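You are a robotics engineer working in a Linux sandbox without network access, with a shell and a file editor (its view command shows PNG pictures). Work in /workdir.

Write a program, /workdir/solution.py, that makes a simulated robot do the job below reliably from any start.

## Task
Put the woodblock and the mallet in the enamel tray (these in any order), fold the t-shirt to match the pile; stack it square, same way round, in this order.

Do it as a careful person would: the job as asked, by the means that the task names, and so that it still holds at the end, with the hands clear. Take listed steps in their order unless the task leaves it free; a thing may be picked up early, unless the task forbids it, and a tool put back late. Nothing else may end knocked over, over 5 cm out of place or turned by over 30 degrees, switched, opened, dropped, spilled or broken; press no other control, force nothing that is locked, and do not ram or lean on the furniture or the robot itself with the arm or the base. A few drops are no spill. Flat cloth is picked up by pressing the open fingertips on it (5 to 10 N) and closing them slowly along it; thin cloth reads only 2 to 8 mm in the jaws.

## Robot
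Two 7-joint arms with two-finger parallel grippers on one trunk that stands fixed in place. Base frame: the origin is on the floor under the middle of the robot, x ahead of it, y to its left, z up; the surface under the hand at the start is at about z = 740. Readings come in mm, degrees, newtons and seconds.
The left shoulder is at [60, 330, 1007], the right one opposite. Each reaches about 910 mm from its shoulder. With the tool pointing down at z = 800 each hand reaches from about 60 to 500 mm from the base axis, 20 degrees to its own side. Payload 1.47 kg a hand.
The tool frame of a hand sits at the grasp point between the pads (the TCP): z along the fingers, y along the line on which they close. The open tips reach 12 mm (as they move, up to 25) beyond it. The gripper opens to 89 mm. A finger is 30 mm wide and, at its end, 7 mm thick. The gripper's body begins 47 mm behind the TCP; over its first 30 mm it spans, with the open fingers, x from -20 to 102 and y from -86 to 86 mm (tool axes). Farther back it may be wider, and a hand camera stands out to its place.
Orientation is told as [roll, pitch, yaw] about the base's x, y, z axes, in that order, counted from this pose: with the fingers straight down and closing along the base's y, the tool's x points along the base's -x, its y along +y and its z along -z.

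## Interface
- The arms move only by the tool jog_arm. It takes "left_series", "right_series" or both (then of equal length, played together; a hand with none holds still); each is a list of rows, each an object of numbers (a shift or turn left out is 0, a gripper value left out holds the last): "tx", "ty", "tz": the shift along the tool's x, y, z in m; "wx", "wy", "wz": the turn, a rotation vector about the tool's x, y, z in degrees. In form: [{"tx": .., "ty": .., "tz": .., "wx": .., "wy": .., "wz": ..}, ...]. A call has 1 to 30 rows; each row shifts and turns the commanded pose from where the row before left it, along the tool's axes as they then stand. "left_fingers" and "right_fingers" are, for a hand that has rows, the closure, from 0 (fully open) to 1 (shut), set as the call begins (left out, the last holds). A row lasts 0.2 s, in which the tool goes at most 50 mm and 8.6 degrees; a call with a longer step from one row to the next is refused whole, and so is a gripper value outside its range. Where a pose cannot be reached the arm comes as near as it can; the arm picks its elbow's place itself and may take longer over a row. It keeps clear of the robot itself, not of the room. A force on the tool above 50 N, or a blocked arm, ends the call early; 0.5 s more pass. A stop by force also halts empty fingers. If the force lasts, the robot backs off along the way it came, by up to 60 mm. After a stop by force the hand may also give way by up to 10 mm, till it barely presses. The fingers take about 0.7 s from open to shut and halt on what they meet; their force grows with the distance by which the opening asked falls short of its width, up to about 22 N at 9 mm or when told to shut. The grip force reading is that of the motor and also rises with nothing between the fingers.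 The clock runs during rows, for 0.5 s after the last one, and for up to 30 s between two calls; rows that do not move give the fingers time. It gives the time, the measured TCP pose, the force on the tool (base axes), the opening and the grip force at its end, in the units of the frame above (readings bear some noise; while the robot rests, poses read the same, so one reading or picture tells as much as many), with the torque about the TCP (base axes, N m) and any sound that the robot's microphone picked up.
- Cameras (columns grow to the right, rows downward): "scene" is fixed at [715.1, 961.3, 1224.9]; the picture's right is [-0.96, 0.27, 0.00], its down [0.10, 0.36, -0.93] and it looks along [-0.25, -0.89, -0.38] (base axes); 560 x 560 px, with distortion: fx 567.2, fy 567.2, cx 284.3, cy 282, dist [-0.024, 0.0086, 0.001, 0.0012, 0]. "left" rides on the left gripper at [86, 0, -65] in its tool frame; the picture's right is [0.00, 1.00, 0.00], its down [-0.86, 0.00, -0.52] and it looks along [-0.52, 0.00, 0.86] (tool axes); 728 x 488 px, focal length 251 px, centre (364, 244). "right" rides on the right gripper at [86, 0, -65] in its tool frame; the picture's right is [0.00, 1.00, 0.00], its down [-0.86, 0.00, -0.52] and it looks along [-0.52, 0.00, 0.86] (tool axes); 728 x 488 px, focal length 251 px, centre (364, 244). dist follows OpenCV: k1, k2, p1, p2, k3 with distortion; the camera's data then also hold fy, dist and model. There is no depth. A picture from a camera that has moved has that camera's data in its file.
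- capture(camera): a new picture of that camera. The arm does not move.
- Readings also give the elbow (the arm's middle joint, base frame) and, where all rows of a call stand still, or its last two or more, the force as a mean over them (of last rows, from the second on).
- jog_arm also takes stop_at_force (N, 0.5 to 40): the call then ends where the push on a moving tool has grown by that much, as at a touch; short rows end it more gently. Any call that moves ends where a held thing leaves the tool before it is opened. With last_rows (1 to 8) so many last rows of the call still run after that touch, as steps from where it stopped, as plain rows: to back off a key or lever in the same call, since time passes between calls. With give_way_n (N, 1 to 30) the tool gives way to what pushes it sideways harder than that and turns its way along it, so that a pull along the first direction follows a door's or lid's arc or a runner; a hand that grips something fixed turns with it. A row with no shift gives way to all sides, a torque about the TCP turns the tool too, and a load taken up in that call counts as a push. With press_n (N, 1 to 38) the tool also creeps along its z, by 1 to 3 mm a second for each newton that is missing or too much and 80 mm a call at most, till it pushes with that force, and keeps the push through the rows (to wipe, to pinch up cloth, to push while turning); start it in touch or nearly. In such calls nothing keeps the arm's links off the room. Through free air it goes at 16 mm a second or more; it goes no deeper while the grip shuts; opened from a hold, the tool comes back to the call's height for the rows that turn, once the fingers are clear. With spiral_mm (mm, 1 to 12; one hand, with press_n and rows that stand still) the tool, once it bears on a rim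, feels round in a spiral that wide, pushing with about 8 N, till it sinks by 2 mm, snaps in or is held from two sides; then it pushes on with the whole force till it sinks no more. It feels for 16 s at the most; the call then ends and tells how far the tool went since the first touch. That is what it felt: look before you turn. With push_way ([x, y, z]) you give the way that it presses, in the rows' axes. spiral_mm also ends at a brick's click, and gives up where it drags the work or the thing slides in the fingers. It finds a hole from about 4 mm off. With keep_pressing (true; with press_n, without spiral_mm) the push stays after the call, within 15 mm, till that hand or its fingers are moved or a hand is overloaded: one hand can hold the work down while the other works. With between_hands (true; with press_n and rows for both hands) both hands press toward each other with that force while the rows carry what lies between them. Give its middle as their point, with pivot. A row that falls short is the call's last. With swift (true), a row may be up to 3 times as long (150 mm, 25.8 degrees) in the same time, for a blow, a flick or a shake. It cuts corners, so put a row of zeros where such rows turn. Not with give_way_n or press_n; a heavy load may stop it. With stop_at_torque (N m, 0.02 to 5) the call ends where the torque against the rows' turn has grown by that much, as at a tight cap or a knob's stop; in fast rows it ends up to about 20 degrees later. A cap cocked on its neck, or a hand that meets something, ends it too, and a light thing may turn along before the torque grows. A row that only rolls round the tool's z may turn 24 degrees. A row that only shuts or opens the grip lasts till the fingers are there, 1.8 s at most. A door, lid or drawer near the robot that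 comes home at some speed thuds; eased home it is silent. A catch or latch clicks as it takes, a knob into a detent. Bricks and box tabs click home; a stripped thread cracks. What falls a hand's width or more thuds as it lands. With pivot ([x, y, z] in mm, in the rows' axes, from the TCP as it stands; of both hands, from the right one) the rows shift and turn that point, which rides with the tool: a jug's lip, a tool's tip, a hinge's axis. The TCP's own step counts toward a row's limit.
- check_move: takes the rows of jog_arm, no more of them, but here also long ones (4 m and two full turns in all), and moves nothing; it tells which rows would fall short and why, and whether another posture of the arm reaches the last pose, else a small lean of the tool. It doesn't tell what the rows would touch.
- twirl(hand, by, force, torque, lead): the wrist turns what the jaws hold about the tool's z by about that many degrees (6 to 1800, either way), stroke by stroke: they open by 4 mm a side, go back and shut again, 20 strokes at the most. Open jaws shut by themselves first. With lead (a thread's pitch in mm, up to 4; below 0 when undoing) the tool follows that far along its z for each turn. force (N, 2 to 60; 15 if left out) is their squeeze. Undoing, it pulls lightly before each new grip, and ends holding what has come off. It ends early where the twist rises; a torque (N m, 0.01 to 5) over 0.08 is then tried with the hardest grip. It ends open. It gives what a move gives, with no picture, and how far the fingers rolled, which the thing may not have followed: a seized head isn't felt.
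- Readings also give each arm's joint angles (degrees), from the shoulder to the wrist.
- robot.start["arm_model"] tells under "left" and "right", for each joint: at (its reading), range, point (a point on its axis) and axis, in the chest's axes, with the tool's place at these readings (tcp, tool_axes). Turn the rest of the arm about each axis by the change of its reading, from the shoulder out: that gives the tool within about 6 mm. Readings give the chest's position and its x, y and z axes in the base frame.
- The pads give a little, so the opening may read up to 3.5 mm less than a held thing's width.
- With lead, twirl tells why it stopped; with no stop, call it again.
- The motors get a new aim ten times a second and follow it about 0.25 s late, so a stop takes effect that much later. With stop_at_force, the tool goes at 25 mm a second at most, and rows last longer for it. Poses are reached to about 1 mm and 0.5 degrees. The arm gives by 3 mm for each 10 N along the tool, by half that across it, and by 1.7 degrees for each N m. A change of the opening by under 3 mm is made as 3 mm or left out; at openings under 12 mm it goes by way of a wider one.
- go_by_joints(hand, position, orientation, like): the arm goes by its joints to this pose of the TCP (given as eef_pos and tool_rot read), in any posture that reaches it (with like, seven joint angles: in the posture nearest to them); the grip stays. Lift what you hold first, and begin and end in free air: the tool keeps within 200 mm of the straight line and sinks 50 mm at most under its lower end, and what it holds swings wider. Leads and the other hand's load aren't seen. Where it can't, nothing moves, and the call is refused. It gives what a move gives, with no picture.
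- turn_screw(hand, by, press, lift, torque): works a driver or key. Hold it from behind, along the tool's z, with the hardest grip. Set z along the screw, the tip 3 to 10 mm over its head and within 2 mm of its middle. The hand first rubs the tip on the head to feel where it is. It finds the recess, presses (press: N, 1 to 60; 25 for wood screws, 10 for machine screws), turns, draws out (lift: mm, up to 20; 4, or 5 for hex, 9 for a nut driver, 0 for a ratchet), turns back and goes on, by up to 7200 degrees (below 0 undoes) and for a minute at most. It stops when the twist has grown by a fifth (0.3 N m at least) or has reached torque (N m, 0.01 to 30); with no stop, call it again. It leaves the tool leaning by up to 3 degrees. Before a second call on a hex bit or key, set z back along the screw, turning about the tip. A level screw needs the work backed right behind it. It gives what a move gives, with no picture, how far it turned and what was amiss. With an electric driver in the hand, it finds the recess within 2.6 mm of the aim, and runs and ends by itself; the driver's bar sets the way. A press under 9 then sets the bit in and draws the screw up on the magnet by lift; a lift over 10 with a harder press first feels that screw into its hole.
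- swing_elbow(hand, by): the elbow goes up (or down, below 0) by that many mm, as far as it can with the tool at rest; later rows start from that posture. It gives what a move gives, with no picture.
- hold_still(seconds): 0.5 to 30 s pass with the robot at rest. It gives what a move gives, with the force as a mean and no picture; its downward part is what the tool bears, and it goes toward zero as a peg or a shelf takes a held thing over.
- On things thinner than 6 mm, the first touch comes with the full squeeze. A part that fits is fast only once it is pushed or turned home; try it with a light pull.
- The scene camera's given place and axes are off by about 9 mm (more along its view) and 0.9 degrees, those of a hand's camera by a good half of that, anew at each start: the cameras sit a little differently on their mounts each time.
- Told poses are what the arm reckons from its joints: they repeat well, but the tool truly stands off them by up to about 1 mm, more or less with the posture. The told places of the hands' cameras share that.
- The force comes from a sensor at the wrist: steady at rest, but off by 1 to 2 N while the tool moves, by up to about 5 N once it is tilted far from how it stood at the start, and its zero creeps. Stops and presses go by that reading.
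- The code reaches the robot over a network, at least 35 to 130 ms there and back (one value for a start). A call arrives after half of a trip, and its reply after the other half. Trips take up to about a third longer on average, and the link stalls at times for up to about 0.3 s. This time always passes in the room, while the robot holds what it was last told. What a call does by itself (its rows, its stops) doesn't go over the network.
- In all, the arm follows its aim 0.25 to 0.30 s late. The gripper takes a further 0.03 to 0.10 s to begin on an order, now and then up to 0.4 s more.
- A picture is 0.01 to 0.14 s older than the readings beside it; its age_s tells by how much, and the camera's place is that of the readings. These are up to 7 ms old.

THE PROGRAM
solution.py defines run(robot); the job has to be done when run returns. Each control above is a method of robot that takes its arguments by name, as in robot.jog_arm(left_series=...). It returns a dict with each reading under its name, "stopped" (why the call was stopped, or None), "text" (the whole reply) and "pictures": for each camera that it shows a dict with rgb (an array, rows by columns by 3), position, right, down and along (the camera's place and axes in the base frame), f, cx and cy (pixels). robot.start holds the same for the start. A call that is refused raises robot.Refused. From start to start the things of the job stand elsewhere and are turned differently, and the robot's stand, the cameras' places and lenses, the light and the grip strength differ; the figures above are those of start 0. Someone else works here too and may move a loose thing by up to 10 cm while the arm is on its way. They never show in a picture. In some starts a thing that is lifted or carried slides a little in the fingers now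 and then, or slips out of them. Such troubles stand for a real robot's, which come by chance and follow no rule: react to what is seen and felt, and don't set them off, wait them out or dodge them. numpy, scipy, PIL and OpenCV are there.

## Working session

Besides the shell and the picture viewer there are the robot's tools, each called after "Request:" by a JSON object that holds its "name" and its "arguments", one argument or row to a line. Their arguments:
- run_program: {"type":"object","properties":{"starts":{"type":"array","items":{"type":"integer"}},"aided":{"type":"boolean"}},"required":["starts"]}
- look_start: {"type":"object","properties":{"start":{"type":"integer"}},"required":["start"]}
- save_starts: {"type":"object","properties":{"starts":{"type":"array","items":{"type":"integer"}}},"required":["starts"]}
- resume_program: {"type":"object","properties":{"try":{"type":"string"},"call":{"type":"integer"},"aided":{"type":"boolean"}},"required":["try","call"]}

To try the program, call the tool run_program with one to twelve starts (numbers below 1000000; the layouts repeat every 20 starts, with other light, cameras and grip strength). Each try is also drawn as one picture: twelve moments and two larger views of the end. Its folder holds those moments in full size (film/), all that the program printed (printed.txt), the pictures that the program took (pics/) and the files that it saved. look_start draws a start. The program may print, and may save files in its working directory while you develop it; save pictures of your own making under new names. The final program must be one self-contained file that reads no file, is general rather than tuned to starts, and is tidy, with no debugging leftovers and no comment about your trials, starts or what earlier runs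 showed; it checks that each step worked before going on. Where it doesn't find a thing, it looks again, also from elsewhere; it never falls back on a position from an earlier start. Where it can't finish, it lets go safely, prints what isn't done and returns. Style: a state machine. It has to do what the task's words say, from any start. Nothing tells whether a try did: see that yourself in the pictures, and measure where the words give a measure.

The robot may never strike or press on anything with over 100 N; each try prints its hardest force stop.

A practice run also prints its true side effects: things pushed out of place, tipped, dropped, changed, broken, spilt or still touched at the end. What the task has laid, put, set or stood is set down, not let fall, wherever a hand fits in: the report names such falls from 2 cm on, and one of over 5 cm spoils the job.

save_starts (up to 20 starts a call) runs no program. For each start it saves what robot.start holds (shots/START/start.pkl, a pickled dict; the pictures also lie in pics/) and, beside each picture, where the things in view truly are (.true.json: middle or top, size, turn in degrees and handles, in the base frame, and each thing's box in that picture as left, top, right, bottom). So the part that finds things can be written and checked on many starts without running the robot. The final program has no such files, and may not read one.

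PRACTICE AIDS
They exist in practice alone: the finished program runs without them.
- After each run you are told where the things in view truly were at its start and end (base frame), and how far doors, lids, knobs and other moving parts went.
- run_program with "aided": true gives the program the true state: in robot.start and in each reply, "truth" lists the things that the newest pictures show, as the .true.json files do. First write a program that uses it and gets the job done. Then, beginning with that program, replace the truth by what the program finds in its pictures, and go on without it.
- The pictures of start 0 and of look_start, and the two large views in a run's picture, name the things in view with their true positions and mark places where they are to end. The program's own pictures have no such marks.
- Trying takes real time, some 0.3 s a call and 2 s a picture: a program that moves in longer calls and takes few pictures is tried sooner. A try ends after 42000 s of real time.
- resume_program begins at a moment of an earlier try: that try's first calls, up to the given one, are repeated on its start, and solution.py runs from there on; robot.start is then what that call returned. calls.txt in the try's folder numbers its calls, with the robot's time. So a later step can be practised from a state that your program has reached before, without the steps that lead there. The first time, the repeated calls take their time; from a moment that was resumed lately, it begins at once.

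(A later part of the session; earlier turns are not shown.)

```bash
cd /workdir; sed -n 1,420p dev/job.py
```

```text
TOOLS = {
    "woodblock": dict(grip=0.0, height=27.0, room=70.0, slots=((-45, 32), (45, 32), (-45, -32), (45, -32))),
    "mallet": dict(grip=16.0, height=4.0, room=45.0, slots=((0, -32), (0, 32))),
}
CARRY = 42.0
PACKET_LENGTH = 222.0
ANY_CLOTH, SHOULDER_LAYERS, PACKET_LAYERS = 1.1, 2.5, 5.85
LAYING_DRIFT = 3.5
MOST_STEPS, MOST_MISHAPS = 44, 6


class Mishap(Exception):
    """A step did not come out as it should."""


def require(condition, what):
    if not condition:
        raise Mishap(what)


def arc(start, end):
    """The way of a pinched edge over to its new place."""
    radius = np.linalg.norm(end[:2] - start[:2]) / 2
    start = pose(start, TABLE + 8, start[3], start[4:])
    return [shifted(start + (end - start) * (1 - np.cos(t)) / 2, z=0.74 * radius * np.sin(t))
            for t in np.radians((30, 60, 90, 120, 150, 180))]


def clear_above(poses):
    """Poses over the given ones from which the hands can travel: high, and the left well off the right."""
    above = {h: shifted(p, z=max(0, TABLE + 180 - p[2])) for h, p in poses.items()}
    if len(poses) == 2:
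        span = poses["left"][:2] - poses["right"][:2]
        above["left"] = shifted(above["left"], unit(span) * max(0, 300 - np.linalg.norm(span)))
    return above


class Job:
    """Each state is a method that does one step, checks it and returns the next state."""

    def __init__(self, robot):
        self.robot, self.arms = robot, Arms(robot)
        self.error = {h: np.zeros(3) for h in HANDS}
        self.edge, self.near, self.lane = 300.0, 300.0, 50.0
        self.tray = self.pile = self.pile_mask = None
        self.tools, self.tool = {}, None
        self.sight = self.shirt = self.frame = None
        self.length = self.hem_width = self.hem_half = self.side = self.face_up = None
        self.folded, self.misses = [], 0
        self.resume = self.survey
        self.last_seen = np.array([500.0, 0.0])

    # Looking

    def parked(self, hand):
        return pose((450, self.lane + SIDE[hand] * 320), 1000, SIDE[hand] * 180)

    def move(self, to, then=None):
        """Takes hands through free air to new poses; a hand with none goes out of the way first."""
        order = sorted(HANDS, key=lambda h: (h in to, SIDE[h] * (self.arms.aim[h][1] - to.get(h, self.arms.aim[h])[1])))
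        require(all(self.arms.travel(h, to.get(h, self.parked(h)), (then or {}).get(h, ())) for h in order), "a hand did not get to its place")

    def picture(self, hand):
        return self.robot.capture(camera=hand)["pictures"][hand]

    def look(self, hand, above, height=460.0):
        self.move({hand: viewing((*above, TABLE + height), SIDE[hand] * 180)})
        if self.arms.width(hand) < 80:
            self.arms.fingers({hand: 89})
        return self.picture(hand)

    def search(self, hand, near, find, level, height=460.0):
        """Looks for a thing from above where it is expected, then from places round about."""
        for step in ((0, 0), (90, 0), (-90, 0), (0, 140), (0, -140), (120, 200), (120, -200)):
            x = np.clip(near[0] + step[0], max(self.edge + 90, 340 if hand == "left" else 420), 640)
            y = np.clip(near[1] + step[1], *((-150, 560) if hand == "left" else (-400, 150)))
            self.sight = Sight(self.look(hand, (x, y), height if step == (0, 0) else 460.0), self.error[hand], level)
            found = find(self.sight)
            if found is not None:
                return found
            log("   not found from", x, y)  #DEV
        raise Mishap("a thing is nowhere to be seen")

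    def see_shirt(self, level=TABLE + 5):
        def find(sight):
            cloth = max(sight.cloths(self.pile_mask), key=lambda c: c.area, default=None)
            return cloth if cloth and cloth.whole and cloth.area > 15000 else None

        self.shirt = self.search("left", self.last_seen, find, level)
        self.last_seen = self.shirt.frame.origin
        self.robot.snap("scene")  #DEV
        return self.shirt

    def see_pile(self):
        def find(sight):
            piles = [c for c in sight.cloths() if c.whole and c.fill > 0.8 and 150 < c.width < c.length < 290
                     and c.frame.origin[1] < self.last_seen[1] - 150 and print_frame(sight, c)]
            return min(piles, key=lambda c: c.frame.origin[1], default=None)

        pile = self.search("right", self.pile.origin, find, PILE_TOP, 400.0)
        self.pile, self.pile_mask = print_frame(self.sight, pile), grown(pile.mask, 24)
        self.arms.wall = min(self.arms.wall, pile.rim[:, 1].min() - 60)
        log("   pile", np.round(self.pile.origin), round(heading(self.pile.up)), f"{pile.length:.0f}x{pile.width:.0f}", [TRUTH.get("folded yellow t-shirt", {}).get(k) for k in ("centre", "yaw")])  #DEV
        return pile

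    # Handling cloth

    def pinch(self, grips, width, stops, least=ANY_CLOTH):
        """Presses the open fingertips on the cloth and shuts them along it, ready to carry it through `stops`."""
        arms = self.arms
        grips = {h: within_reach(h, p, level=True) for h, p in grips.items()}
        self.move(clear_above(grips), chain([grips, *stops, clear_above(stops[-1])]))
        low = {h: shifted(p, z=overhang(p, width) - 0.5) for h, p in grips.items()}
        require(arms.go({h: shifted(p, z=75) for h, p in low.items()}, {h: width for h in grips}), "out of reach")
        tare = {h: arms.force(h)[2] for h in grips}
        require(arms.go({h: [shifted(p, z=12), p] for h, p in low.items()}), "could not get down to the cloth")
        for _ in range(5):
            say(arms, "down")  #DEV
            push = {h: arms.force(h)[2] - tare[h] for h in grips}
            trim = {h: float(np.clip((f - 6.5) * GIVE, -3, 7)) for h, f in push.items()}
            if all(2.5 < f < 13 for f in push.values()):
                break
            arms.go({h: arms.raised(h, trim[h]) for h in grips})
        follow = {h: overhang(p, 5) - overhang(p, width) for h, p in grips.items()}
        arms.go({h: [arms.raised(h, trim[h] + share * follow[h]) for share in (0.3, 0.7, 1, 1)] for h in grips}, {h: 0 for h in grips})
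        say(arms, "pinch")  #DEV
        enough = min(map(arms.width, grips)) > (least if self.misses < 2 else ANY_CLOTH)
        self.misses = 0 if enough else self.misses + 1
        if not enough:
            arms.go({h: [arms.raised(h, -share * follow[h]) for share in (0.3, 0.7, 1, 1)] for h in grips}, {h: width for h in grips})
            raise Mishap("too little cloth in the fingers")

    def carry(self, ways, **options):
        done = self.arms.go(ways, **options)
        say(self.arms, "carry")  #DEV
        require(done, "a move with the cloth fell short")
        require(min(map(self.arms.width, ways)) > ANY_CLOTH, "the cloth has slipped out")

    def stretch(self, hands_at, half, most, pull):
        """Draws the hands apart until the cloth between them is taut; returns half the distance that keeps it so."""
        for _ in range(7):
            way = unit(self.arms.aim["left"][:2] - self.arms.aim["right"][:2])
            tension = (self.arms.force("right") - self.arms.force("left"))[:2] @ way / 2
            if tension > pull or half >= most:
                break
            half = min(most, half + (7 if tension > pull / 2 else 13))
            self.carry(hands_at(half))
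        return half - float(np.clip(2 * (tension - 1), 0, 8))

    def stroke_off(self, sweeps, width):
        """Opens the fingers and strokes them off over the cloth's edge, so that it falls flat."""
        aim = self.arms.aim
        self.arms.go({h: [shifted(aim[h], z=0.3), shifted(aim[h], z=0.6), shifted(aim[h], sweep, 4), shifted(aim[h], sweep, 70)]
                      for h, sweep in sweeps.items()}, {h: width for h in sweeps}, step=36)
        say(self.arms, "release")  #DEV

    def release(self, sweeps, width=40.0):
        self.stroke_off(sweeps, width)
        self.withdraw(sweeps)

    def withdraw(self, hands):
        """Lifts the hands to where they can travel, and apart if they are close."""
        above = clear_above(self.arms.aim)
        return any(self.arms.go({h: above[h] for h in hands}) for _ in range(3))

    def let_go(self):
        """Lowers whatever the hands hold onto the table, opens them and lifts them clear."""
        arms = self.arms
        holding = [h for h in HANDS if ANY_CLOTH < arms.width(h) < 24]
        if holding:
            middle = np.mean([arms.aim[h][:2] for h in holding], 0)
            back = np.clip(middle, (self.edge + 150, self.lane - 60), (self.edge + 330, self.lane + 60)) - middle
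            if min(arms.aim[h][2] for h in holding) > TABLE + 90:
                arms.go({h: shifted(arms.aim[h], back) for h in holding})
            arms.go({h: arms.raised(h, min(0, TABLE + 70 - arms.aim[h][2])) for h in holding})
        for h in HANDS:
            arms.fingers({h: max(45, arms.width(h))})
        self.withdraw(HANDS)

    # States

    def survey(self):
        """Calibrates both hand cameras and finds the table's edge, the shirt and the pile."""
        eyes = {"left": (440, 200, 1150), "right": (440, -220, 1150)}
        pictures = {h: [] for h in HANDS}
        self.arms.fingers({h: 89 for h in HANDS})
        for yaw in (15, 195):
            self.move({h: viewing(eyes[h], SIDE[h] * yaw) for h in HANDS})
            for h in HANDS:
                pictures[h].append(self.picture(h))
        sights = {}
        for h in HANDS:
            depth = error_along_view(pictures[h])
            shift = error_across_view(*(Sight(p, (0, 0, depth), TABLE) for p in pictures[h]))
            require(shift is not None, "the two views do not agree")
            self.error[h] = np.array([*shift, depth])
            sights[h] = [Sight(p, self.error[h], TABLE) for p in pictures[h]]
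        self.edge = near_edge([sights[h][1] for h in HANDS])
        require(self.edge is not None, "no table edge")
        self.near = max(self.edge - 22, 255.0)
        piles = [c for s in sights["right"] for c in s.cloths() if c.area > 20000]
        require(piles, "no pile")
        pile = min(piles, key=lambda c: c.frame.origin[1])
        self.pile = pile.frame
        heaps = [c for h in HANDS for s in sights[h] for c in s.cloths() if c.frame.origin[1] > pile.frame.origin[1] + 150]
        self.last_seen = np.mean([c.frame.origin for c in heaps], 0) if heaps else np.array([self.edge + 240, 0])
        self.lane = float(self.last_seen[1] + 30)
        log("   error", {h: np.round(e, 1).tolist() for h, e in self.error.items()}, "edge", self.edge, "heap", np.round(self.last_seen))  #DEV
        return self.check_tools

    def in_tray(self, tool):
        u, v = self.tray.local(tool.rim)
        return np.abs(u).max() < TRAY_SIZE[0] / 2 + 4 and np.abs(v).max() < TRAY_SIZE[1] / 2 + 4

    def see_tool(self, name, near, height=460.0):
        return self.search("left", near, lambda s: find_tool(s, name, self.edge), TABLE + 20, height)

    def check_tools(self):
        """Finds the tray and the tools, and picks the next one that is not yet in it."""
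        self.resume = self.check_tools
        near = self.tray.origin if self.tray else (self.edge + 210, self.lane + 380)
        self.tray = self.search("left", (near[0], near[1] - 60), find_tray, TRAY_RIM)
        self.tray = Frame(self.tray.origin, self.tray.up * np.sign(self.tray.up[0]))
        overview = self.sight
        for name in TOOLS:
            self.tools[name] = find_tool(overview, name, self.edge) or self.see_tool(name, (self.edge + 220, self.lane + 220))
        log("   tray", np.round(self.tray.origin), round(heading(self.tray.up)), TRUTH.get("tray"), {n: (np.round(t.frame.origin).tolist(), self.in_tray(t)) for n, t in self.tools.items()})  #DEV
        self.tool = next((name for name, tool in self.tools.items() if not self.in_tray(tool)), None)
        return self.put_away if self.tool else self.choose_lane

    def put_away(self):
        """Takes a tool by its handle and sets it down in the tray, never high above the table."""
        arms, name, kind = self.arms, self.tool, TOOLS[self.tool]
        tool = self.see_tool(name, self.tools[name].frame.origin + (20, 0), 300.0).frame
        log("   tool", name, np.round(tool.origin), round(heading(tool.up)), [TRUTH.get(name, {}).get(k) for k in ("centre", "yaw")])  #DEV
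        others = np.vstack([t.rim for n, t in self.tools.items() if n != name])
        slot = max(kind["slots"], key=lambda s: min(np.linalg.norm(others - self.tray.at(*s), axis=1).min(), kind["room"]))
        turn = near_angle(heading(self.tray.up) - heading(tool.up), 0, 180)
        yaw = near_angle(heading(tool.up), 150 - turn / 2, 180)
        z = TABLE + kind["height"]
        pick = pose(tool.at(kind["grip"], 0), z, yaw)
        place = pose(self.tray.at(*slot) + kind["grip"] * towards(heading(tool.up) + turn), z, yaw + turn)
        require(arms.go({"left": [shifted(pick, z=110), shifted(pick, z=56)]}, {"left": 56}), "out of reach")
        require(arms.go({"left": pick}, step=5, stop_at_force=6), "something is under the fingers")
        arms.fingers({"left": 0})
        say(arms, name)  #DEV
        require(14 < arms.width("left") < 25, "the handle is not in the fingers")
        beside = shifted(place, -70 * self.tray.left, CARRY)
        way = [shifted(pick, z=CARRY), pose(beside, z + CARRY, yaw), beside, shifted(place, z=CARRY)]
        if arms.go({"left": way}, step=30) and not self.set_down(z):
            arms.go({"left": way[::-1]}, step=30)
        self.set_down(z)
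        arms.fingers({"left": 42})
        self.withdraw(["left"])
        return self.check_tools

    def set_down(self, z):
        """Lowers a held tool till it stands; false if it bears on something well above the level `z`."""
        arms = self.arms

        def aloft():
            return arms.width("left") > 14 and arms.aim["left"][2] > z + 10

        for force in (3, 7):
            if aloft():
                arms.go({"left": arms.raised("left", z - 3 - arms.aim["left"][2])}, step=4, stop_at_force=force)
                say(arms, "set")  #DEV
        return not aloft()

    def choose_lane(self):
        """Picks the strip of table between the tray and the pile on which the shirt is spread."""
        pile = self.see_pile()
        corners = [self.tray.at(s * TRAY_SIZE[0] / 2, -TRAY_SIZE[1] / 2)[1] for s in (1, -1)]
        nearest, farthest = pile.rim[:, 1].max() + 265, min(corners) - 262
        self.lane = float(min(farthest, max(95, nearest + 30)) if nearest < farthest else (nearest + farthest) / 2)
        log("   lane", round(self.lane), round(nearest), round(farthest))  #DEV
        return self.inspect

    def inspect(self):
        """Decides from the shirt's outline how far it is from lying flat on its face."""
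        self.resume = self.inspect
        shirt = self.see_shirt()
        hem = find_hem(shirt) if shirt.area > 60000 else None
        log("   shirt", f"area {shirt.area:.0f} print {len(self.sight.printed(shirt)) * 4}", hem and (np.round(hem[0].origin), round(heading(hem[0].up)), round(hem[1]), round(hem[0].local(shirt.rim)[0].max())))  #DEV
        if hem is None:
            return self.open_by_tips
        self.frame, self.hem_width = hem
        self.face_up = len(self.sight.printed(shirt)) * CELL ** 2 > 1400
        collar = collar_middle(shirt, self.frame)
        if self.face_up or collar is None or self.frame.local(collar)[0] < 385 or shirt.area < 118000:
            return self.lay_by_hem
        self.frame = Frame(self.frame.origin, collar - self.frame.origin)
        self.length, self.folded = float(self.frame.local(collar)[0]), []
        return self.plan_side()

    def open_by_tips(self):
        """Lifts the shirt by the two ends that stick out farthest, stretches it and lays it down on its face."""
        tips = far_tips(self.shirt.rim)
        middle = self.shirt.points.mean(0)
        grips = [inside_tip(self.shirt, tip) for tip in tips]
        log("   tips", np.round(tips).tolist(), np.round(grips).tolist())  #DEV
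        x, y = self.near + 15, self.lane
        hanging = (x + 220, y)

        def laying(half, away):
            way = ((110, 1090), (140, 1030), (400, 790), (435, 765)) if away else ((480, 1090), (440, 1030), (170, 790), (135, 765))
            return [pair((x + u, y), half, z, 180) for u, z in way]

        lifting = [pair(middle, 115, 900, 180, (8, 8), 100), pair(hanging, 180, 1150, 180)]
        self.pinch({h: pose(g, TABLE, SIDE[h] * 180, (0, -8 * SIDE[h])) for h, g in zip(HANDS, grips)}, 45,
                   lifting + laying(220, True) + lifting[1:] + laying(220, False))
        self.carry(chain(lifting))
        half = self.stretch(lambda half: pair(hanging, half, 1150, 180), 180, 250, 1.6)
        away = print_in_view(self.picture("right")) > 2500
        self.carry(chain(laying(half, away)))
        self.release({h: (5 if away else -5, 0) for h in HANDS})
        self.last_seen = np.array([x + 280, y])
        return self.inspect

    def lay_by_hem(self):
        """Lifts the shirt by its hem corners and lays it down on its face."""
        frame, x, y = self.frame, self.near, self.lane
        far = -np.sign(frame.left[1])
        angle = heading(-far * frame.left)
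        half = self.hem_width / 2 - 12
        first = 90 + 45 * far if self.face_up else 180 - 45 * far
        last = 90 - 45 * far if self.face_up else first
        away = (far > 0) != self.face_up
        hanging, between = (x + (100 if away else 380), y), (first + last) / 2

        def laying(half):
            way = ((15, 1200), (55, 1140), (410, 785), (450, 757)) if away else ((510, 1200), (470, 1140), (104, 785), (64, 757))
            return [pair((x + u, y), half - slack, z, yaw) for (u, z), yaw, slack in zip(way, (between, between, last, last), (0, 0, 1, 4))]

        lifting = [pair(frame.at(140, 0), half, 960, first, angle=angle), pair(frame.at(200, 0), half, 1180, between, angle=angle),
                   pair(hanging, half, 1235, between)]
        self.pinch(pair(frame.at(12, 0), half, TABLE, first, angle=angle), 36, lifting + laying(half))
        self.carry(chain(lifting))
        half = self.stretch(lambda half: pair(hanging, half, 1235, between), half, half + 26, 1.4)
        self.carry(chain(laying(half)))
        self.last_seen = np.array([x + 255, y])
        self.release({h: (12 if away else -12, 0) for h in HANDS}, 26)
        return self.inspect

    def own_hand(self, side):
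        return "left" if side * self.frame.left[1] > 0 else "right"

    def check_sides(self):
        """Sets the shirt's frame anew after a fold, from its collar and its hem."""
        self.resume = self.check_sides
        shirt, frame = self.see_shirt(), self.frame
        collar = collar_middle(shirt, frame)
        if frame.local(shirt.rim)[0].max() < 380:
            return self.inspect
        if collar is not None:
            corners = {side: hem_corner(shirt, frame, side) for side in (1, -1)}
            untouched = [side for side in corners if all(s != side for _, s in self.folded)]
            if untouched:
                hem = corners[untouched[0]] - untouched[0] * self.hem_width / 2 * frame.left
            else:
                hem = collar - self.length * frame.up
            self.frame = Frame(hem, collar - hem)
            self.length = float(np.linalg.norm(collar - hem))
        log("   frame", collar is not None, np.round(self.frame.origin), round(heading(self.frame.up), 1), "L", self.length and round(self.length), "edges", str(np.round(edges(shirt, self.frame, 14, 400)[::7]).astype(int).T.tolist()).replace(" ", ""))  #DEV
        return self.plan_side()

    def plan_side(self):
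        """Picks the next part that still sticks out at a side."""
        shirt, frame = self.shirt, self.frame
        for self.side in (1, -1) if self.own_hand(1) == "left" else (-1, 1):
            flank = np.median((self.side * edges(shirt, frame, 130, 230)).max(1))
            corner = self.side * frame.local(hem_corner(shirt, frame, self.side, 0.4))[1]
            if outermost(shirt, frame, self.side, 24)[1] > 128 and self.folded.count(("sleeve", self.side)) < 2:
                return self.fold_sleeve
            if corner > min(flank, 100) + 10 and self.folded.count(("corner", self.side)) < 2:
                return self.fold_corner
        return self.fold_half

    def fold_in(self, part, start, end, height):
        """Pinches a side of the shirt at `start` and lays it over to `end`."""
        hand, way = self.own_hand(self.side), self.frame.up
        grip = pose(start, TABLE, near_angle(heading(way), SIDE[hand] * 180, 180))
        stops = [within_reach(hand, p, level=True) for p in arc(grip, pose(end, TABLE + height, grip[3]))]
        self.pinch({hand: grip}, 34, [{hand: p} for p in stops])
        self.folded.append((part, self.side))
        self.carry({hand: stops})
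        self.release({hand: -self.side * 30 * self.frame.left}, 34)
        return self.check_sides

    def fold_sleeve(self):
        """Folds a sleeve, and the side above it, in over the back."""
        u, out = outermost(self.shirt, self.frame, self.side, 24)
        second = ("sleeve", -self.side) in self.folded
        return self.fold_in("sleeve", self.frame.at(u, self.side * (out - 10)), self.frame.at(u, self.side * (220 - out)), 20 + 7 * second)

    def fold_corner(self):
        """Folds a hem corner in."""
        frame, side = self.frame, self.side
        tip = hem_corner(self.shirt, frame, side, 0.4)
        u, v = frame.local(inside_tip(self.shirt, tip))[0], frame.local(tip)[1] - side * 13
        return self.fold_in("corner", frame.at(u, v), frame.at(20, side * 178 - v), 15)

    def fold_half(self):
        """Folds the collar end of the long strip over onto its hem."""
        frame, shirt = self.frame, self.shirt
        angle = heading(np.sign(frame.left[1]) * frame.left)
        u, v = frame.local(shirt.points)
        top, hem = u.max(), np.percentile(u, 0.5)
        left, right = np.median(edges(shirt, frame, top - 65, top - 35), 0)
        middle, half = (left + right) / 2, (left - right) / 2 - 24
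        levels = {self.own_hand(side): u[np.abs(v - middle - side * (half + 10)) < 3].max() - 16 - 5 * self.misses for side in (1, -1)}
        sides = edges(shirt, frame, hem + 15, hem + 70)
        goal, self.hem_half = np.median(sides.mean(1)), np.median(sides[:, 0] - sides[:, 1]) / 2
        to = 2 * (top - PACKET_LENGTH) - np.mean(list(levels.values()))
        log("   half", f"top {top:.0f} levels {np.round(list(levels.values()))} hem {hem:.0f} middle {middle:.0f} half {half:.0f} goal {goal:.0f} hem_half {self.hem_half:.0f} to {to:.0f}")  #DEV
        grips = {h: pair(frame.at(levels[h], middle), half, TABLE, 270, (8, 8), angle)[h] for h in HANDS}
        ends = pair(frame.at(to, goal), half, TABLE + 28, 270, (8, 8), angle)
        stops = [dict(zip(HANDS, stop)) for stop in zip(*(arc(grips[h], ends[h]) for h in HANDS))]
```

```bash
cd /workdir; sed -n 420,550p dev/job.py
```

```text
        stops = [dict(zip(HANDS, stop)) for stop in zip(*(arc(grips[h], ends[h]) for h in HANDS))]
        self.pinch(grips, 44 + 8 * self.misses, stops + [{h: shifted(p, -40 * frame.up) for h, p in ends.items()}], SHOULDER_LAYERS)
        self.carry(chain(stops))
        self.robot.snap("scene", "half")  #DEV
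        self.release({h: -40 * frame.up for h in HANDS}, 36)
        self.frame = Frame(frame.at(hem + 90, 0), -frame.up)
        self.last_seen = self.frame.origin
        return self.check_packet

    def check_packet(self):
        """Measures the folded shirt and sees whether it lies ready to be lifted."""
        self.resume = self.check_packet
        shirt = self.see_shirt(TABLE + 16)
        self.frame, self.length = packet_frame(shirt, self.frame.up)
        log("   packet", np.round(self.frame.origin), round(heading(self.frame.up)), f"L {self.length:.0f} fill {shirt.fill:.2f}", str(np.round(edges(shirt, self.frame, -100, 100)[::5]).astype(int).T.tolist()).replace(" ", ""))  #DEV
        self.robot.tag = "close"; self.look("left", self.last_seen, 270.0)  #DEV
        return self.turn_round if abs(heading(self.frame.up)) > 30 else self.stack

    def turn_round(self):
        """Turns the folded shirt on the table under the pressed, open fingertips, till its collar points away."""
        arms, frame, hand = self.arms, self.frame, "left"
        by = -heading(frame.up)
        at = pose(frame.origin, TABLE - 10, 155 - by / 2)
        self.move({hand: shifted(at, z=180)})
        arms.go({hand: shifted(at, z=90)}, {hand: 89})
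        tare = arms.force(hand)[2]
        arms.go({hand: [shifted(at, z=16), at]})
        for _ in range(6):
            say(arms, "press")  #DEV
            push = arms.force(hand)[2] - tare
            if 4.5 < push < 12:
                break
            arms.go({hand: arms.raised(hand, float(np.clip((push - 8) * GIVE, -4, 7)))})
        to = np.array([np.clip(frame.origin[0], self.near + 190, self.near + 250), frame.origin[1]])
        arms.go({hand: pose(to, arms.aim[hand][2], at[3] + by)})
        say(arms, "twisted")  #DEV
        self.withdraw([hand])
        self.frame, self.last_seen = Frame(to, (1, 0)), to
        return self.check_packet

    def stack(self):
        """Carries the folded shirt by its sides, near the collar end, and lays it on the pile."""
        frame, shirt = self.frame, self.shirt
        self.see_pile()
        pile = Frame(self.pile.at(-1, 1.5), towards(heading(self.pile.up) - LAYING_DRIFT))
        top = self.length / 2
        level = top - 68 - 12 * self.misses
        left, right = np.median(edges(shirt, frame, level - 20, level + 10), 0)
        middle, side = (left + right) / 2, (left - right) / 2
        half = max(side - 31, min(side - 25, self.hem_half - 18)) - 3 * self.misses
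        width = 2 * (side + 6 - half)
        log("   stack", f"top {top:.0f} level {level:.0f} middle {middle:.0f} side {side:.0f} half {half:.0f} width {width:.0f}")  #DEV

        def hands(where, u, z, leans, slack=3.5):
            return pair(where.at(u, middle), half - slack, z, 180, leans, heading(where.left))

        picking, laying = (20, 20), (34, -10)
        hang, foot = top + level, -top
        high = PILE_TOP + hang + 30
        lifting = [hands(frame, level - 4, TABLE + 20, picking), hands(frame, level - 0.2 * hang, TABLE + 0.6 * hang, picking),
                   hands(frame, level - 0.45 * hang, high, picking)]
        crossing = [hands(pile, foot + 40, high, laying), hands(pile, foot - 12, high - 10, laying)]
        down = {h: within_reach(h, p) for h, p in hands(pile, level, PILE_TOP + 14, laying).items()}
        lowering = [hands(pile, foot - 5, PILE_TOP + hang - 15, laying), hands(pile, level - 45, PILE_TOP + 60, laying),
                    {h: shifted(p, z=overhang(p, 40)) for h, p in down.items()}]
        self.pinch(hands(frame, level, TABLE, picking, 0.0), width, lifting + crossing + lowering, PACKET_LAYERS)
        self.carry(chain(lifting))
        for camera in ("scene", "right", "left"): self.robot.snap(camera, "lift3")  #DEV
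        self.carry(chain(crossing), step=40)
        for camera in ("scene", "right", "left"): self.robot.snap(camera, "over")  #DEV
        self.carry(chain(lowering), step=30)
        self.robot.snap("scene", "down")  #DEV
        self.stroke_off({h: 8 * SIDE[h] * pile.left for h in HANDS}, 40)
        self.robot.snap("scene", "pat")  #DEV
        for u, out, spread in PATS[(robot_layout[0] or 0) % 3]:  #DEV
            self.pat(hands(pile, level + u, PILE_TOP + 9, laying, -out), spread * pile.left)
            self.robot.snap("scene", "pat")  #DEV
        self.withdraw(HANDS)
        return self.check_stack

    def pat(self, places, spread):
        """Presses the shut fingertips lightly on the shirt and draws them apart a little."""
        ways = {}
        for h, p in places.items():
            p = within_reach(h, p)
            low = shifted(p, z=overhang(p, 0))
            ways[h] = [shifted(low, z=55), low, shifted(low, SIDE[h] * spread, 0.5), shifted(low, SIDE[h] * spread, 60)]
        self.arms.go(ways, {h: 0 for h in ways}, step=24)

    def check_stack(self):
        """Looks whether the shirt lies square on the pile."""
        self.resume = self.check_stack
        pile = self.pile

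        def find(sight):
            return next((c for c in sight.cloths() if np.linalg.norm(c.frame.origin - pile.origin) < 100), None)

        stack = self.search("right", pile.origin, find, PILE_TOP + 16, 400.0)
        u, v = pile.local(stack.rim)
        log("   end", np.round([u.min(), u.max(), v.min(), v.max()]), f"fill {stack.fill:.2f}")  #DEV
        self.robot.snap("scene")  #DEV
        self.robot.tag = "aside"; self.look("right", (max(420, pile.origin[0] + 20), pile.origin[1] + 230), 230.0)  #DEV
        return None


PATS = {0: [(0, 12, 0), (0, 6, 8)], 1: [(0, 4, 8), (-45, 14, 0)], 2: [(0, 20, 0), (0, -2, 14)]}  #DEV


def run(robot):
    told(robot.start, ""); robot = Counting(robot); robot_layout.append(layout()); log("layout", layout())  #DEV
    job = Job(robot)
    state, mishaps = job.survey, 0
    for _ in range(MOST_STEPS):
        robot.enter(state.__name__)  #DEV
        try:
            state = state()
        except Mishap as mishap:
            log("MISHAP", mishap); say(job.arms, "mishap"); robot.snap("scene", "mishap")  #DEV
            job.let_go()
            mishaps += 1
            if mishaps > MOST_MISHAPS:
                return print("not done:", mishap)
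            state = job.resume
        if state is None:
            return
        if time.time() - T0 > 7200: break  #DEV
    job.let_go()
    print("not done: too many steps")
```

```bash
cd /workdir; cat dev/vision.py
```

```text
CELL = 2.0
BAND = 6.0
GRID = np.stack(np.meshgrid(np.arange(1000, 100, -CELL), np.arange(860, -760, -CELL), indexing="ij"), -1)
TRAY_SIZE = (240.0, 150.0)
TRAY_RIM = TABLE + 25
PILE_TOP = TABLE + 40
HEM_WIDTH = 315.0
FINGER_GAP = 0.785


def disc(radius):
    return cv2.getStructuringElement(cv2.MORPH_ELLIPSE, (2 * int(radius / CELL) + 1,) * 2)


def grown(mask, radius):
    return cv2.dilate(mask.astype(np.uint8), disc(radius)) > 0


def tints(rgb):
    """How red, how blue and how light each pixel is, on a logarithmic scale."""
    log = np.log(rgb + 6)
    return log[..., 0] - log[..., 1], log[..., 2] - log[..., 1], log.max(2)


def is_yellow(red, blue):
    return (blue < -0.38) & (-blue > 1.65 * red)


class Frame:
    """Axes on the table: u runs along `up`, v to the left of it."""

    def __init__(self, origin, up):
        self.origin, self.up = np.asarray(origin, float), unit(up)
        self.left = across(self.up)

    def local(self, points):
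        return (points - self.origin) @ self.up, (points - self.origin) @ self.left

    def at(self, u, v):
        return self.origin + u * self.up + v * self.left


class Patch:
    """A connected region of a flattened picture, with its smallest enclosing rectangle."""

    def __init__(self, contour, hidden):
        self.mask = cv2.drawContours(np.zeros(hidden.shape, np.uint8), [contour], -1, 1, -1) > 0
        self.points = GRID[self.mask]
        self.rim = GRID[contour[:, 0, 1], contour[:, 0, 0]]
        self.area = len(self.points) * CELL ** 2
        self.whole = not (grown(self.mask, 6) & hidden).any()
        centre, sides, angle = cv2.minAreaRect(self.rim.astype(np.float32))
        self.frame = Frame(centre, towards(angle + 90 * (sides[1] > sides[0])))
        self.length, self.width = max(sides) + CELL, min(sides) + CELL
        self.fill = self.area / (self.length * self.width)


class Sight:
    """A hand camera's picture laid flat on a level plane, its colours counted from the table's own."""

    def __init__(self, picture, error, level):
        right, down, along = (np.array(picture[k], float) for k in ("right", "down", "along"))
        self.eye = np.array(picture["position"], float)
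        self.right = unit(right[:2])
        self.eye[:2] -= error[0] * self.right + error[1] * across(self.right)
        self.eye += error[2] * along
        rays = np.dstack([GRID - self.eye[:2], np.full(GRID.shape[:2], level - self.eye[2])])
        depth = np.maximum(rays @ along, 1e-3)
        x, y = np.clip(rays @ right / depth, -3, 3), np.clip(rays @ down / depth, -3, 3)
        k1, k2 = picture.get("dist", (0, 0))[:2]
        bulge = 1 + k1 * (x * x + y * y) + k2 * (x * x + y * y) ** 2
        col = (picture["cx"] + picture["f"] * x * bulge).astype(np.float32)
        row = (picture["cy"] + picture.get("fy", picture["f"]) * y * bulge).astype(np.float32)
        rgb = cv2.GaussianBlur(np.asarray(picture["rgb"], np.float32), (0, 0), 0.7)
        inside = (col > 0) & (col < rgb.shape[1] - 1) & (row > 0) & (row < rgb.shape[0] - 1)
        red, blue, light = tints(cv2.remap(rgb, col, row, cv2.INTER_LINEAR))
        table = inside & (blue > -0.38) & (GRID[..., 0] > 320) & (np.linalg.norm(rays[..., :2], axis=2) < 450)
        table &= light > np.median(light[table]) - 0.5
        self.red, self.blue, self.light = (c - np.median(c[table]) for c in (red, blue, light))
        fingers = (y > 0.1) & (np.abs(np.abs(x) - 0.48 - y / 2) < 0.15 + y / 2) & (self.light < -0.7)
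        self.hidden = ~inside | (y > 0.8) | grown(~grown(~fingers, 8), 10)
        self.yellow = ~self.hidden & is_yellow(self.red, self.blue)
        self.wood = ~self.hidden & (self.red > 0.19) & (-self.blue < 1.5 * self.red)

    def patches(self, mask, least):
        mask = cv2.morphologyEx(mask.astype(np.uint8), cv2.MORPH_OPEN, disc(2))
        contours = cv2.findContours(mask, cv2.RETR_EXTERNAL, cv2.CHAIN_APPROX_NONE)[0]
        return [Patch(c, self.hidden) for c in contours if cv2.contourArea(c) * CELL ** 2 > least]

    def cloths(self, leave_out=None):
        mask = self.yellow | (self.wood & ~grown(~grown(self.yellow, 10), 10))
        return self.patches(mask if leave_out is None else mask & ~leave_out, 8000)

    def printed(self, cloth):
        """The points of a garment that bear its print."""
        return GRID[~grown(~cloth.mask, 4) & ~self.yellow & (self.red > 0.2) & (self.light > -0.6)]


def error_along_view(pictures):
    """How far a camera sits ahead of its told place, from the gap between the open fingers in its pictures."""
    light = np.max([p["rgb"].max(2) / np.median(p["rgb"].max(2)) for p in pictures], 0)
    f, cx, cy = (pictures[0][k] for k in ("f", "cx", "cy"))
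    dark = cv2.blur(light, (3, 9))[int(cy + 0.3 * f):int(cy + 0.55 * f)] < 0.5
    gap = np.min(dark[:, int(cx):].argmax(1) + dark[:, int(cx)::-1].argmax(1)) / f
    return 118 * (1 - FINGER_GAP / gap) if 0.8 < gap / FINGER_GAP < 1.35 else 0.0


def error_across_view(ahead, back):
    """How far a camera's pictures are shifted, from two taken at one place and facing opposite ways."""
    reach = 16
    a, b = (cv2.GaussianBlur((s.yellow | s.wood).astype(np.float32), (0, 0), 1.5) for s in (ahead, back))
    shared = ~grown(ahead.hidden | back.hidden, reach * CELL) & (GRID[..., 0] > 240)
    inner = np.s_[reach:-reach, reach:-reach]
    misfit = cv2.matchTemplate(a, b[inner], cv2.TM_SQDIFF, mask=shared[inner].astype(np.float32))
    cell = np.array(np.unravel_index(np.argmin(misfit), misfit.shape))
    if np.abs(cell - reach).max() == reach:
        return None
    shift = (reach - cell) * CELL / 2
    return np.array([shift @ ahead.right, shift @ across(ahead.right)])


def near_edge(sights):
    """The x of the table's near edge: where the plain top first gives way to floor or stand."""
    ends = []
    for s in sights:
        band = np.abs(GRID[0, :, 1] - s.eye[1]) < 130
        rows = GRID[:, 0, 0] < 380
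        red, light = (cv2.blur(c, (9, 1))[rows][:, band] for c in (s.red, s.light))
        step = np.abs(light[2:] - light[:-2]) + 2 * np.abs(red[2:] - red[:-2])
        ends.append(np.percentile(step, 30, axis=1))
    step = np.mean(ends, 0)
    return float(GRID[rows, 0, 0][1:-1][np.argmax(step > 0.12)]) if step.max() > 0.12 else None


def find_tray(sight):
    """The tray's frame, from the outer edge of its bright rim in a picture laid flat at the rim's height."""
    light = np.where(sight.hidden, np.nan, sight.light)
    size = max(light.shape) + 150
    long, short = (int(round(s / 2 / CELL)) for s in TRAY_SIZE)
    best = (0.0, None)
    for angle in np.arange(-90, 90, 2.0):
        turn = cv2.getRotationMatrix2D((light.shape[1] / 2, light.shape[0] / 2), -angle, 1)
        turn[:, 2] += (size - np.array(light.shape[::-1])) / 2
        turned = cv2.warpAffine(light, turn, (size, size), borderValue=np.nan)
        four = []
        for axis, half, span in ((1, short, (1, 2 * long - 12)), (0, long, (2 * short - 12, 1))):
            rise = np.nan_to_num(np.roll(turned, -2, axis) - np.roll(turned, 2, axis))
            four += [np.roll(cv2.blur(np.clip(s * rise, 0, 0.3), span), s * half, axis) for s in (1, -1)]
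        _, score, _, cell = cv2.minMaxLoc(np.minimum.reduce(four) + sum(four) / 8)
        if score > best[0]:
            col, row = cv2.invertAffineTransform(turn) @ (*cell, 1)
            best = (score, Frame(GRID[0, 0] - CELL * np.array([row, col]), towards(angle)))
    find_tray.score = best[0]  #DEV
    return best[1] if best[0] > 0.23 else None


def find_tool(sight, name, edge):
    """The woodblock's or mallet's frame; the mallet's points to its head."""
    wood = sight.wood & (GRID[..., 0] > edge + 4)
    for cloth in sight.cloths():
        wood &= ~grown(cloth.mask, 3)
    slope = cv2.medianBlur((-sight.blue / np.maximum(sight.red, 0.01)).astype(np.float32), 5)
    tint, length, width = (slope < 0.88, 80, 54) if name == "woodblock" else (slope > 0.8, 154, 50)
    for mask in (wood, wood & tint):
        found = [p for p in sight.patches(mask, 2000)
                 if p.whole and -12 < p.length - length < 30 and -12 < p.width - width < 30
                 and tint[p.mask].mean() > 0.5 and sight.wood[grown(p.mask, 14) & ~grown(p.mask, 6)].mean() < 0.3]
        if found:
            break
    else:
        return None
    tool = min(found, key=lambda p: abs(p.length - length) + abs(p.width - width))
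    if name == "mallet":
        frame = tool.frame
        for _ in range(2):
            u, v = frame.local(tool.points)
            if u.mean() < (u.min() + u.max()) / 2:
                frame, u, v = Frame(frame.origin, -frame.up), -u, -v
            shaft = (u > u.min() + 10) & (u < u.max() - 58)
            slant, offset = np.polyfit(u[shaft], v[shaft], 1)
            middle = (u.min() + u.max()) / 2
            frame = Frame(frame.at(middle, offset + slant * middle), frame.up + slant * frame.left)
        tool.frame = frame
    return tool


def print_in_view(picture):
    """How many pixels of print the right camera sees on the shirt that hangs between the hands."""
    red, blue = (c - np.median(c[:100]) for c in tints(cv2.GaussianBlur(np.asarray(picture["rgb"], np.float32), (0, 0), 0.7))[:2])
    yellow = is_yellow(red, blue)
    inner = ~grown(~grown(yellow, 14 * CELL), 18 * CELL)
    return int((inner & ~yellow & (red > 0.18))[:, :int(picture["cx"]) - 60].sum())


def find_hem(cloth):
    """A straight edge as wide as the shirt with square corners: its frame (up into the shirt) and width."""
    hull = cv2.approxPolyDP(cv2.convexHull(cloth.rim.astype(np.float32)), 4, True)[:, 0]
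    best = (0.0, None, None)
    for i, a in enumerate(hull):
        for b in hull[:i]:
            width = np.linalg.norm(a - b)
            if not 0.82 < width / HEM_WIDTH < 1.12:
                continue
            up = across(a - b) * np.sign(across(a - b) @ (cloth.frame.origin - a))
            u, v = Frame((a + b) / 2, up).local(cloth.points)
            strip = u < 110
            within = np.sum(strip & (u > -2) & (np.abs(v) < width / 2 + 2))
            match = within / (strip.sum() - within + 112 * (width + 4) / CELL ** 2)
            if match > best[0]:
                best = (match, Frame((a + b) / 2, up), width)
    find_hem.score = best[0]  #DEV
    if best[0] < 0.84:
        return None
    a, b = (hem_corner(cloth, best[1], side) for side in (1, -1))
    return Frame((a + b) / 2, -across(a - b)), float(np.linalg.norm(a - b))


def hem_corner(cloth, frame, side, weight=1.0):
    """The point of the outline that lies farthest out and, by `weight`, farthest down."""
    u, v = frame.local(cloth.rim)
    out = np.where(u < u.min() + 90, side * v - weight * u, -np.inf)
    return cloth.rim[out > out.max() - 2].mean(0)


def inside_tip(cloth, tip):
    """The middle of the cloth round one of its tips."""
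    return cloth.points[np.linalg.norm(cloth.points - tip, axis=1) < 42].mean(0)


def collar_middle(cloth, frame):
    """Midway between the two tips of the collar, or None if they do not show."""
    hull = cv2.approxPolyDP(cv2.convexHull(cloth.rim.astype(np.float32)), 3, True)[:, 0]
    top = frame.local(hull)[0].max()
    middles = [(a + b) / 2 for a, b in zip(hull, np.roll(hull, 1, 0))
               if 85 < abs((a - b) @ frame.left) < 140 and frame.local((a + b) / 2)[0] > top - 16]
    return middles[0] if middles else None


def edges(cloth, frame, first, last):
    """Where a cloth's left and right edges run between two levels of the frame."""
    u, v = frame.local(cloth.points)
    bands = [v[np.abs(u - level) < BAND / 2] for level in np.arange(first, last, BAND)]
    return np.array([(b.max() + 1, b.min() - 1) for b in bands if len(b)]).reshape(-1, 2)


def print_frame(sight, cloth):
    """The frame of a folded shirt, pointing to its collar, away from the print; None if no print shows."""
    marks = sight.printed(cloth)
    if len(marks) * CELL ** 2 < 500:
        return None
    offset = cloth.frame.origin - marks.mean(0)
    ways = [s * w for w in (cloth.frame.up, cloth.frame.left) for s in (1, -1)]
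    return Frame(cloth.frame.origin, max(ways, key=lambda w: w @ offset))


def packet_frame(cloth, collar_way):
    """The frame of a folded shirt, set by its side edges and its fold, and its length."""
    frame = Frame(cloth.frame.origin, collar_way)
    for _ in range(3):
        u = frame.local(cloth.rim)[0]
        midline = edges(cloth, frame, u.min() + 20, u.max() - 50).mean(1)
        fold = edges(cloth, Frame(frame.origin, -frame.left), -60, 60)[:, 1]
        slant = np.mean([np.polyfit(BAND * np.arange(len(line)), line, 1)[0] for line in (midline, fold)])
        foot = np.median(fold)
        frame = Frame(frame.at((foot + u.max()) / 2, midline.mean()), frame.up + slant * frame.left)
    return frame, float(u.max() + 1 - foot)


def outermost(cloth, frame, side, depth):
    """The middle of a sleeve's outer end, and how far out that end lies."""
    u, v = frame.local(cloth.points)
    out = side * v - 1000 * (u < 170)
    return u[out > out.max() - depth].mean(), out.max()


def far_tips(points):
    """The two points of a footprint that lie farthest apart, the left one first."""
    hull = cv2.convexHull(points.astype(np.float32))[:, 0]
    gaps = np.linalg.norm(hull[:, None] - hull, axis=2)
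    return sorted(hull[list(np.unravel_index(gaps.argmax(), gaps.shape))], key=lambda p: -p[1])
```

```bash
cd /workdir; cat dev/tags.py; cat dev/res.py; ls runs | tail -30
```

```text
"""tags.py ROUND starts(comma) tag[:k],tag.. [span= size=]: one row per start; tag 'packet' = hand picture, 's.packet' = scene; k = index (default last)"""
import sys,re,glob,numpy as np,cv2
sys.path.insert(0,'/workdir/dev')
from viz import *
def pics(run):
    out=[]
    for l in open(f'/workdir/runs/{run}/dev.log'):
        m=re.match(r'\s+pic (\d+) (\w+) ?(\w*)',l)
        if m: out.append((int(m[1]),m[2],m[3]))
    ns=sorted(int(f.split('/')[-1][:3]) for f in glob.glob(f'/workdir/runs/{run}/pics/*.png') if '/000_' not in f)
    return [(n,c,t) for n,(_,c,t) in zip(ns,out)]
def pile(run):
    L=re.findall(r'pile \[\s*(-?\d+)\.\s+(-?\d+)\.\] (-?\d+) .*\[\[(.*?)\], (.*?)\]',open(f'/workdir/runs/{run}/dev.log').read())
    m=L[-1]; c=[float(x) for x in m[3].split(',')]
    return np.array(c[:2]),(float(m[4])+45)%90-45
def tile(run,tag,span,size):
    tag,_,k=tag.partition(':'); k=int(k) if k else -1
    cam,_,t=tag.rpartition('.'); P=pics(run)
    sel=[p for p in P if p[2]==t and (p[1][0]==cam[:1].lower() if cam else p[1]!='scene')]
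    try: n,c,_=sel[k]
    except IndexError: return np.zeros((size,size,3),np.uint8),''
    d=load(f'/workdir/runs/{run}/pics/{n:03d}_{c}.png'); lab=f'{run.split("start")[1]}:{n} {t}'
    if c=='scene':
        prev=[p for p in P if p[0]<n and p[1]!='scene'][-1]; cen=load(f'/workdir/runs/{run}/pics/{prev[0]:03d}_{prev[1]}.png')['position'][:2]
        r=130
        if t in ('over','down','end','pat'): cen=pile(run)[0]; r=90 if t=='over' else 60
        if t in('packet','half','lift3'): r=95
        u,v=proj(d,[*cen,860 if t in('over','lift3') else 790])[0].astype(int); u=np.clip(u,r,560-r); v=np.clip(v,r,560-r)
        im=cv2.resize(d['rgb'][v-r:v+r,u-r:u+r],(size,size),interpolation=cv2.INTER_CUBIC)
    elif cam in ('L','R') or t in ('lift3','over'):
        im=cv2.resize(d['rgb'][:,120:608],(size,size),interpolation=cv2.INTER_AREA)
    else:
        cen=d['position'][:2]; z=750; sp=span
        if t in ('end','aside','pile'): cen,a=pile(run); z=800 if t!='pile' else 780; sp=360
        if t in ('close','packet'): sp=360; z=760
        im=ortho(d,cen[0]-sp/2,cen[0]+sp/2,cen[1]-sp/2,cen[1]+sp/2,sp/size,z)[:size,:size]
        if t in ('end','pile'):
            a=np.radians(a); R=np.array([[np.cos(a),-np.sin(a)],[np.sin(a),np.cos(a)]])
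            Q=np.array([[1,1],[1,-1],[-1,-1],[-1,1]])*(114.5,94.5)@R.T
            im=np.ascontiguousarray(im); cv2.polylines(im,[np.round(size/2-Q[:,::-1]*size/sp).astype(np.int32)],True,(0,90,160),1)
    return np.clip(im*(215/np.percentile(im,99)),0,255).astype(np.uint8),lab
if __name__=='__main__':
    o=dict(a.split('=') for a in sys.argv if '=' in a); tags=sys.argv[3].split(',')
    T=[tile(f'{sys.argv[1]}_start{s}',t,int(o.get('span',520)),int(o.get('size',260))) for s in sys.argv[2].split(',') for t in tags]
    sheet([t[0] for t in T],int(o.get('cols',len(tags))),'/tmp/seq.png',labels=[t[1] for t in T])
"""res.py ROUND: pinch widths and final outline against the true pile (aided) or the estimated one"""
import sys,re,glob; sys.path.insert(0,'/workdir/dev')
from viz import *
from tags import pics,pile
exec(open('/workdir/dev/motion.py').read()); exec(open('/workdir/dev/vision.py').read())
for run in sorted(glob.glob(f'/workdir/runs/{sys.argv[1]}_start*'),key=lambda r:int(r.split('start')[1])):
    r=run.split('/')[-1]; L=open(run+'/dev.log').read(); st=''; W={}
    for l in L.split('\n'):
        if l.startswith('== '): st=l[3:]
        if re.match(r'\[.*\] pinch',l):
            w=[float(x) for x in re.findall(r' w([\d.]+)',l)]; W.setdefault(st,[]).append('/'.join(f'{x:.1f}' for x in w if x<20))
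    e=eval(re.search(r'error (\{.*\})',L)[1])['right']
    try: n=[p for p in pics(r) if p[1]=='right' and p[2]=='end'][-1][0]
    except IndexError: print(r,'no end',W); continue
    S=Sight(load(f'{run}/pics/{n:03d}_right.png'),np.array(e),800); c,a=pile(r); F=Frame(c,towards(a))
    C=min(S.cloths(),key=lambda k:np.linalg.norm(k.frame.origin-c)); u,v=F.local(C.points)
    E=[(v[abs(u-k)<4].max(),v[abs(u-k)<4].min()) for k in (-90,-30,30,70)]
    U=[(u[abs(v-k)<4].min(),u[abs(v-k)<4].max()) for k in (75,-75)]
    m=re.findall(r'pile \[\s*(-?\d+)\.\s+(-?\d+)\.\] (-?\d+)',L)[-1]; pu,pv=F.local(np.array([float(m[0]),float(m[1])]))
    top=re.findall(r'truth end .* top (\d+)',L)
    print(r.split('start')[1],'half',*W.get('fold_half',[]),'T',*W.get('stack',[]),f'| u {u.min():.0f} {u.max():.0f} L',*[f'{x[0]:.0f}' for x in E],'R',*[f'{x[1]:.0f}' for x in E],'fold',*[f'{x[0]:.0f}' for x in U],'sh',*[f'{x[1]:.0f}' for x in U],f'| est {pu:.0f},{pv:.0f},{float(m[2])-a:.0f} yaw {a:.0f} top',*top[:1])
009_start38
009_start39
009_start44
009_start46
009_start50
009_start51
010_start60
010_start61
010_start63
010_start64
010_start65
010_start66
010_start67
010_start68
010_start69
010_start72
010_start75
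010_start77
011_start62
011_start70
011_start71
011_start73
011_start74
011_start76
011_start78
011_start79
011_start86
011_start89
011_start95
011_start97
```

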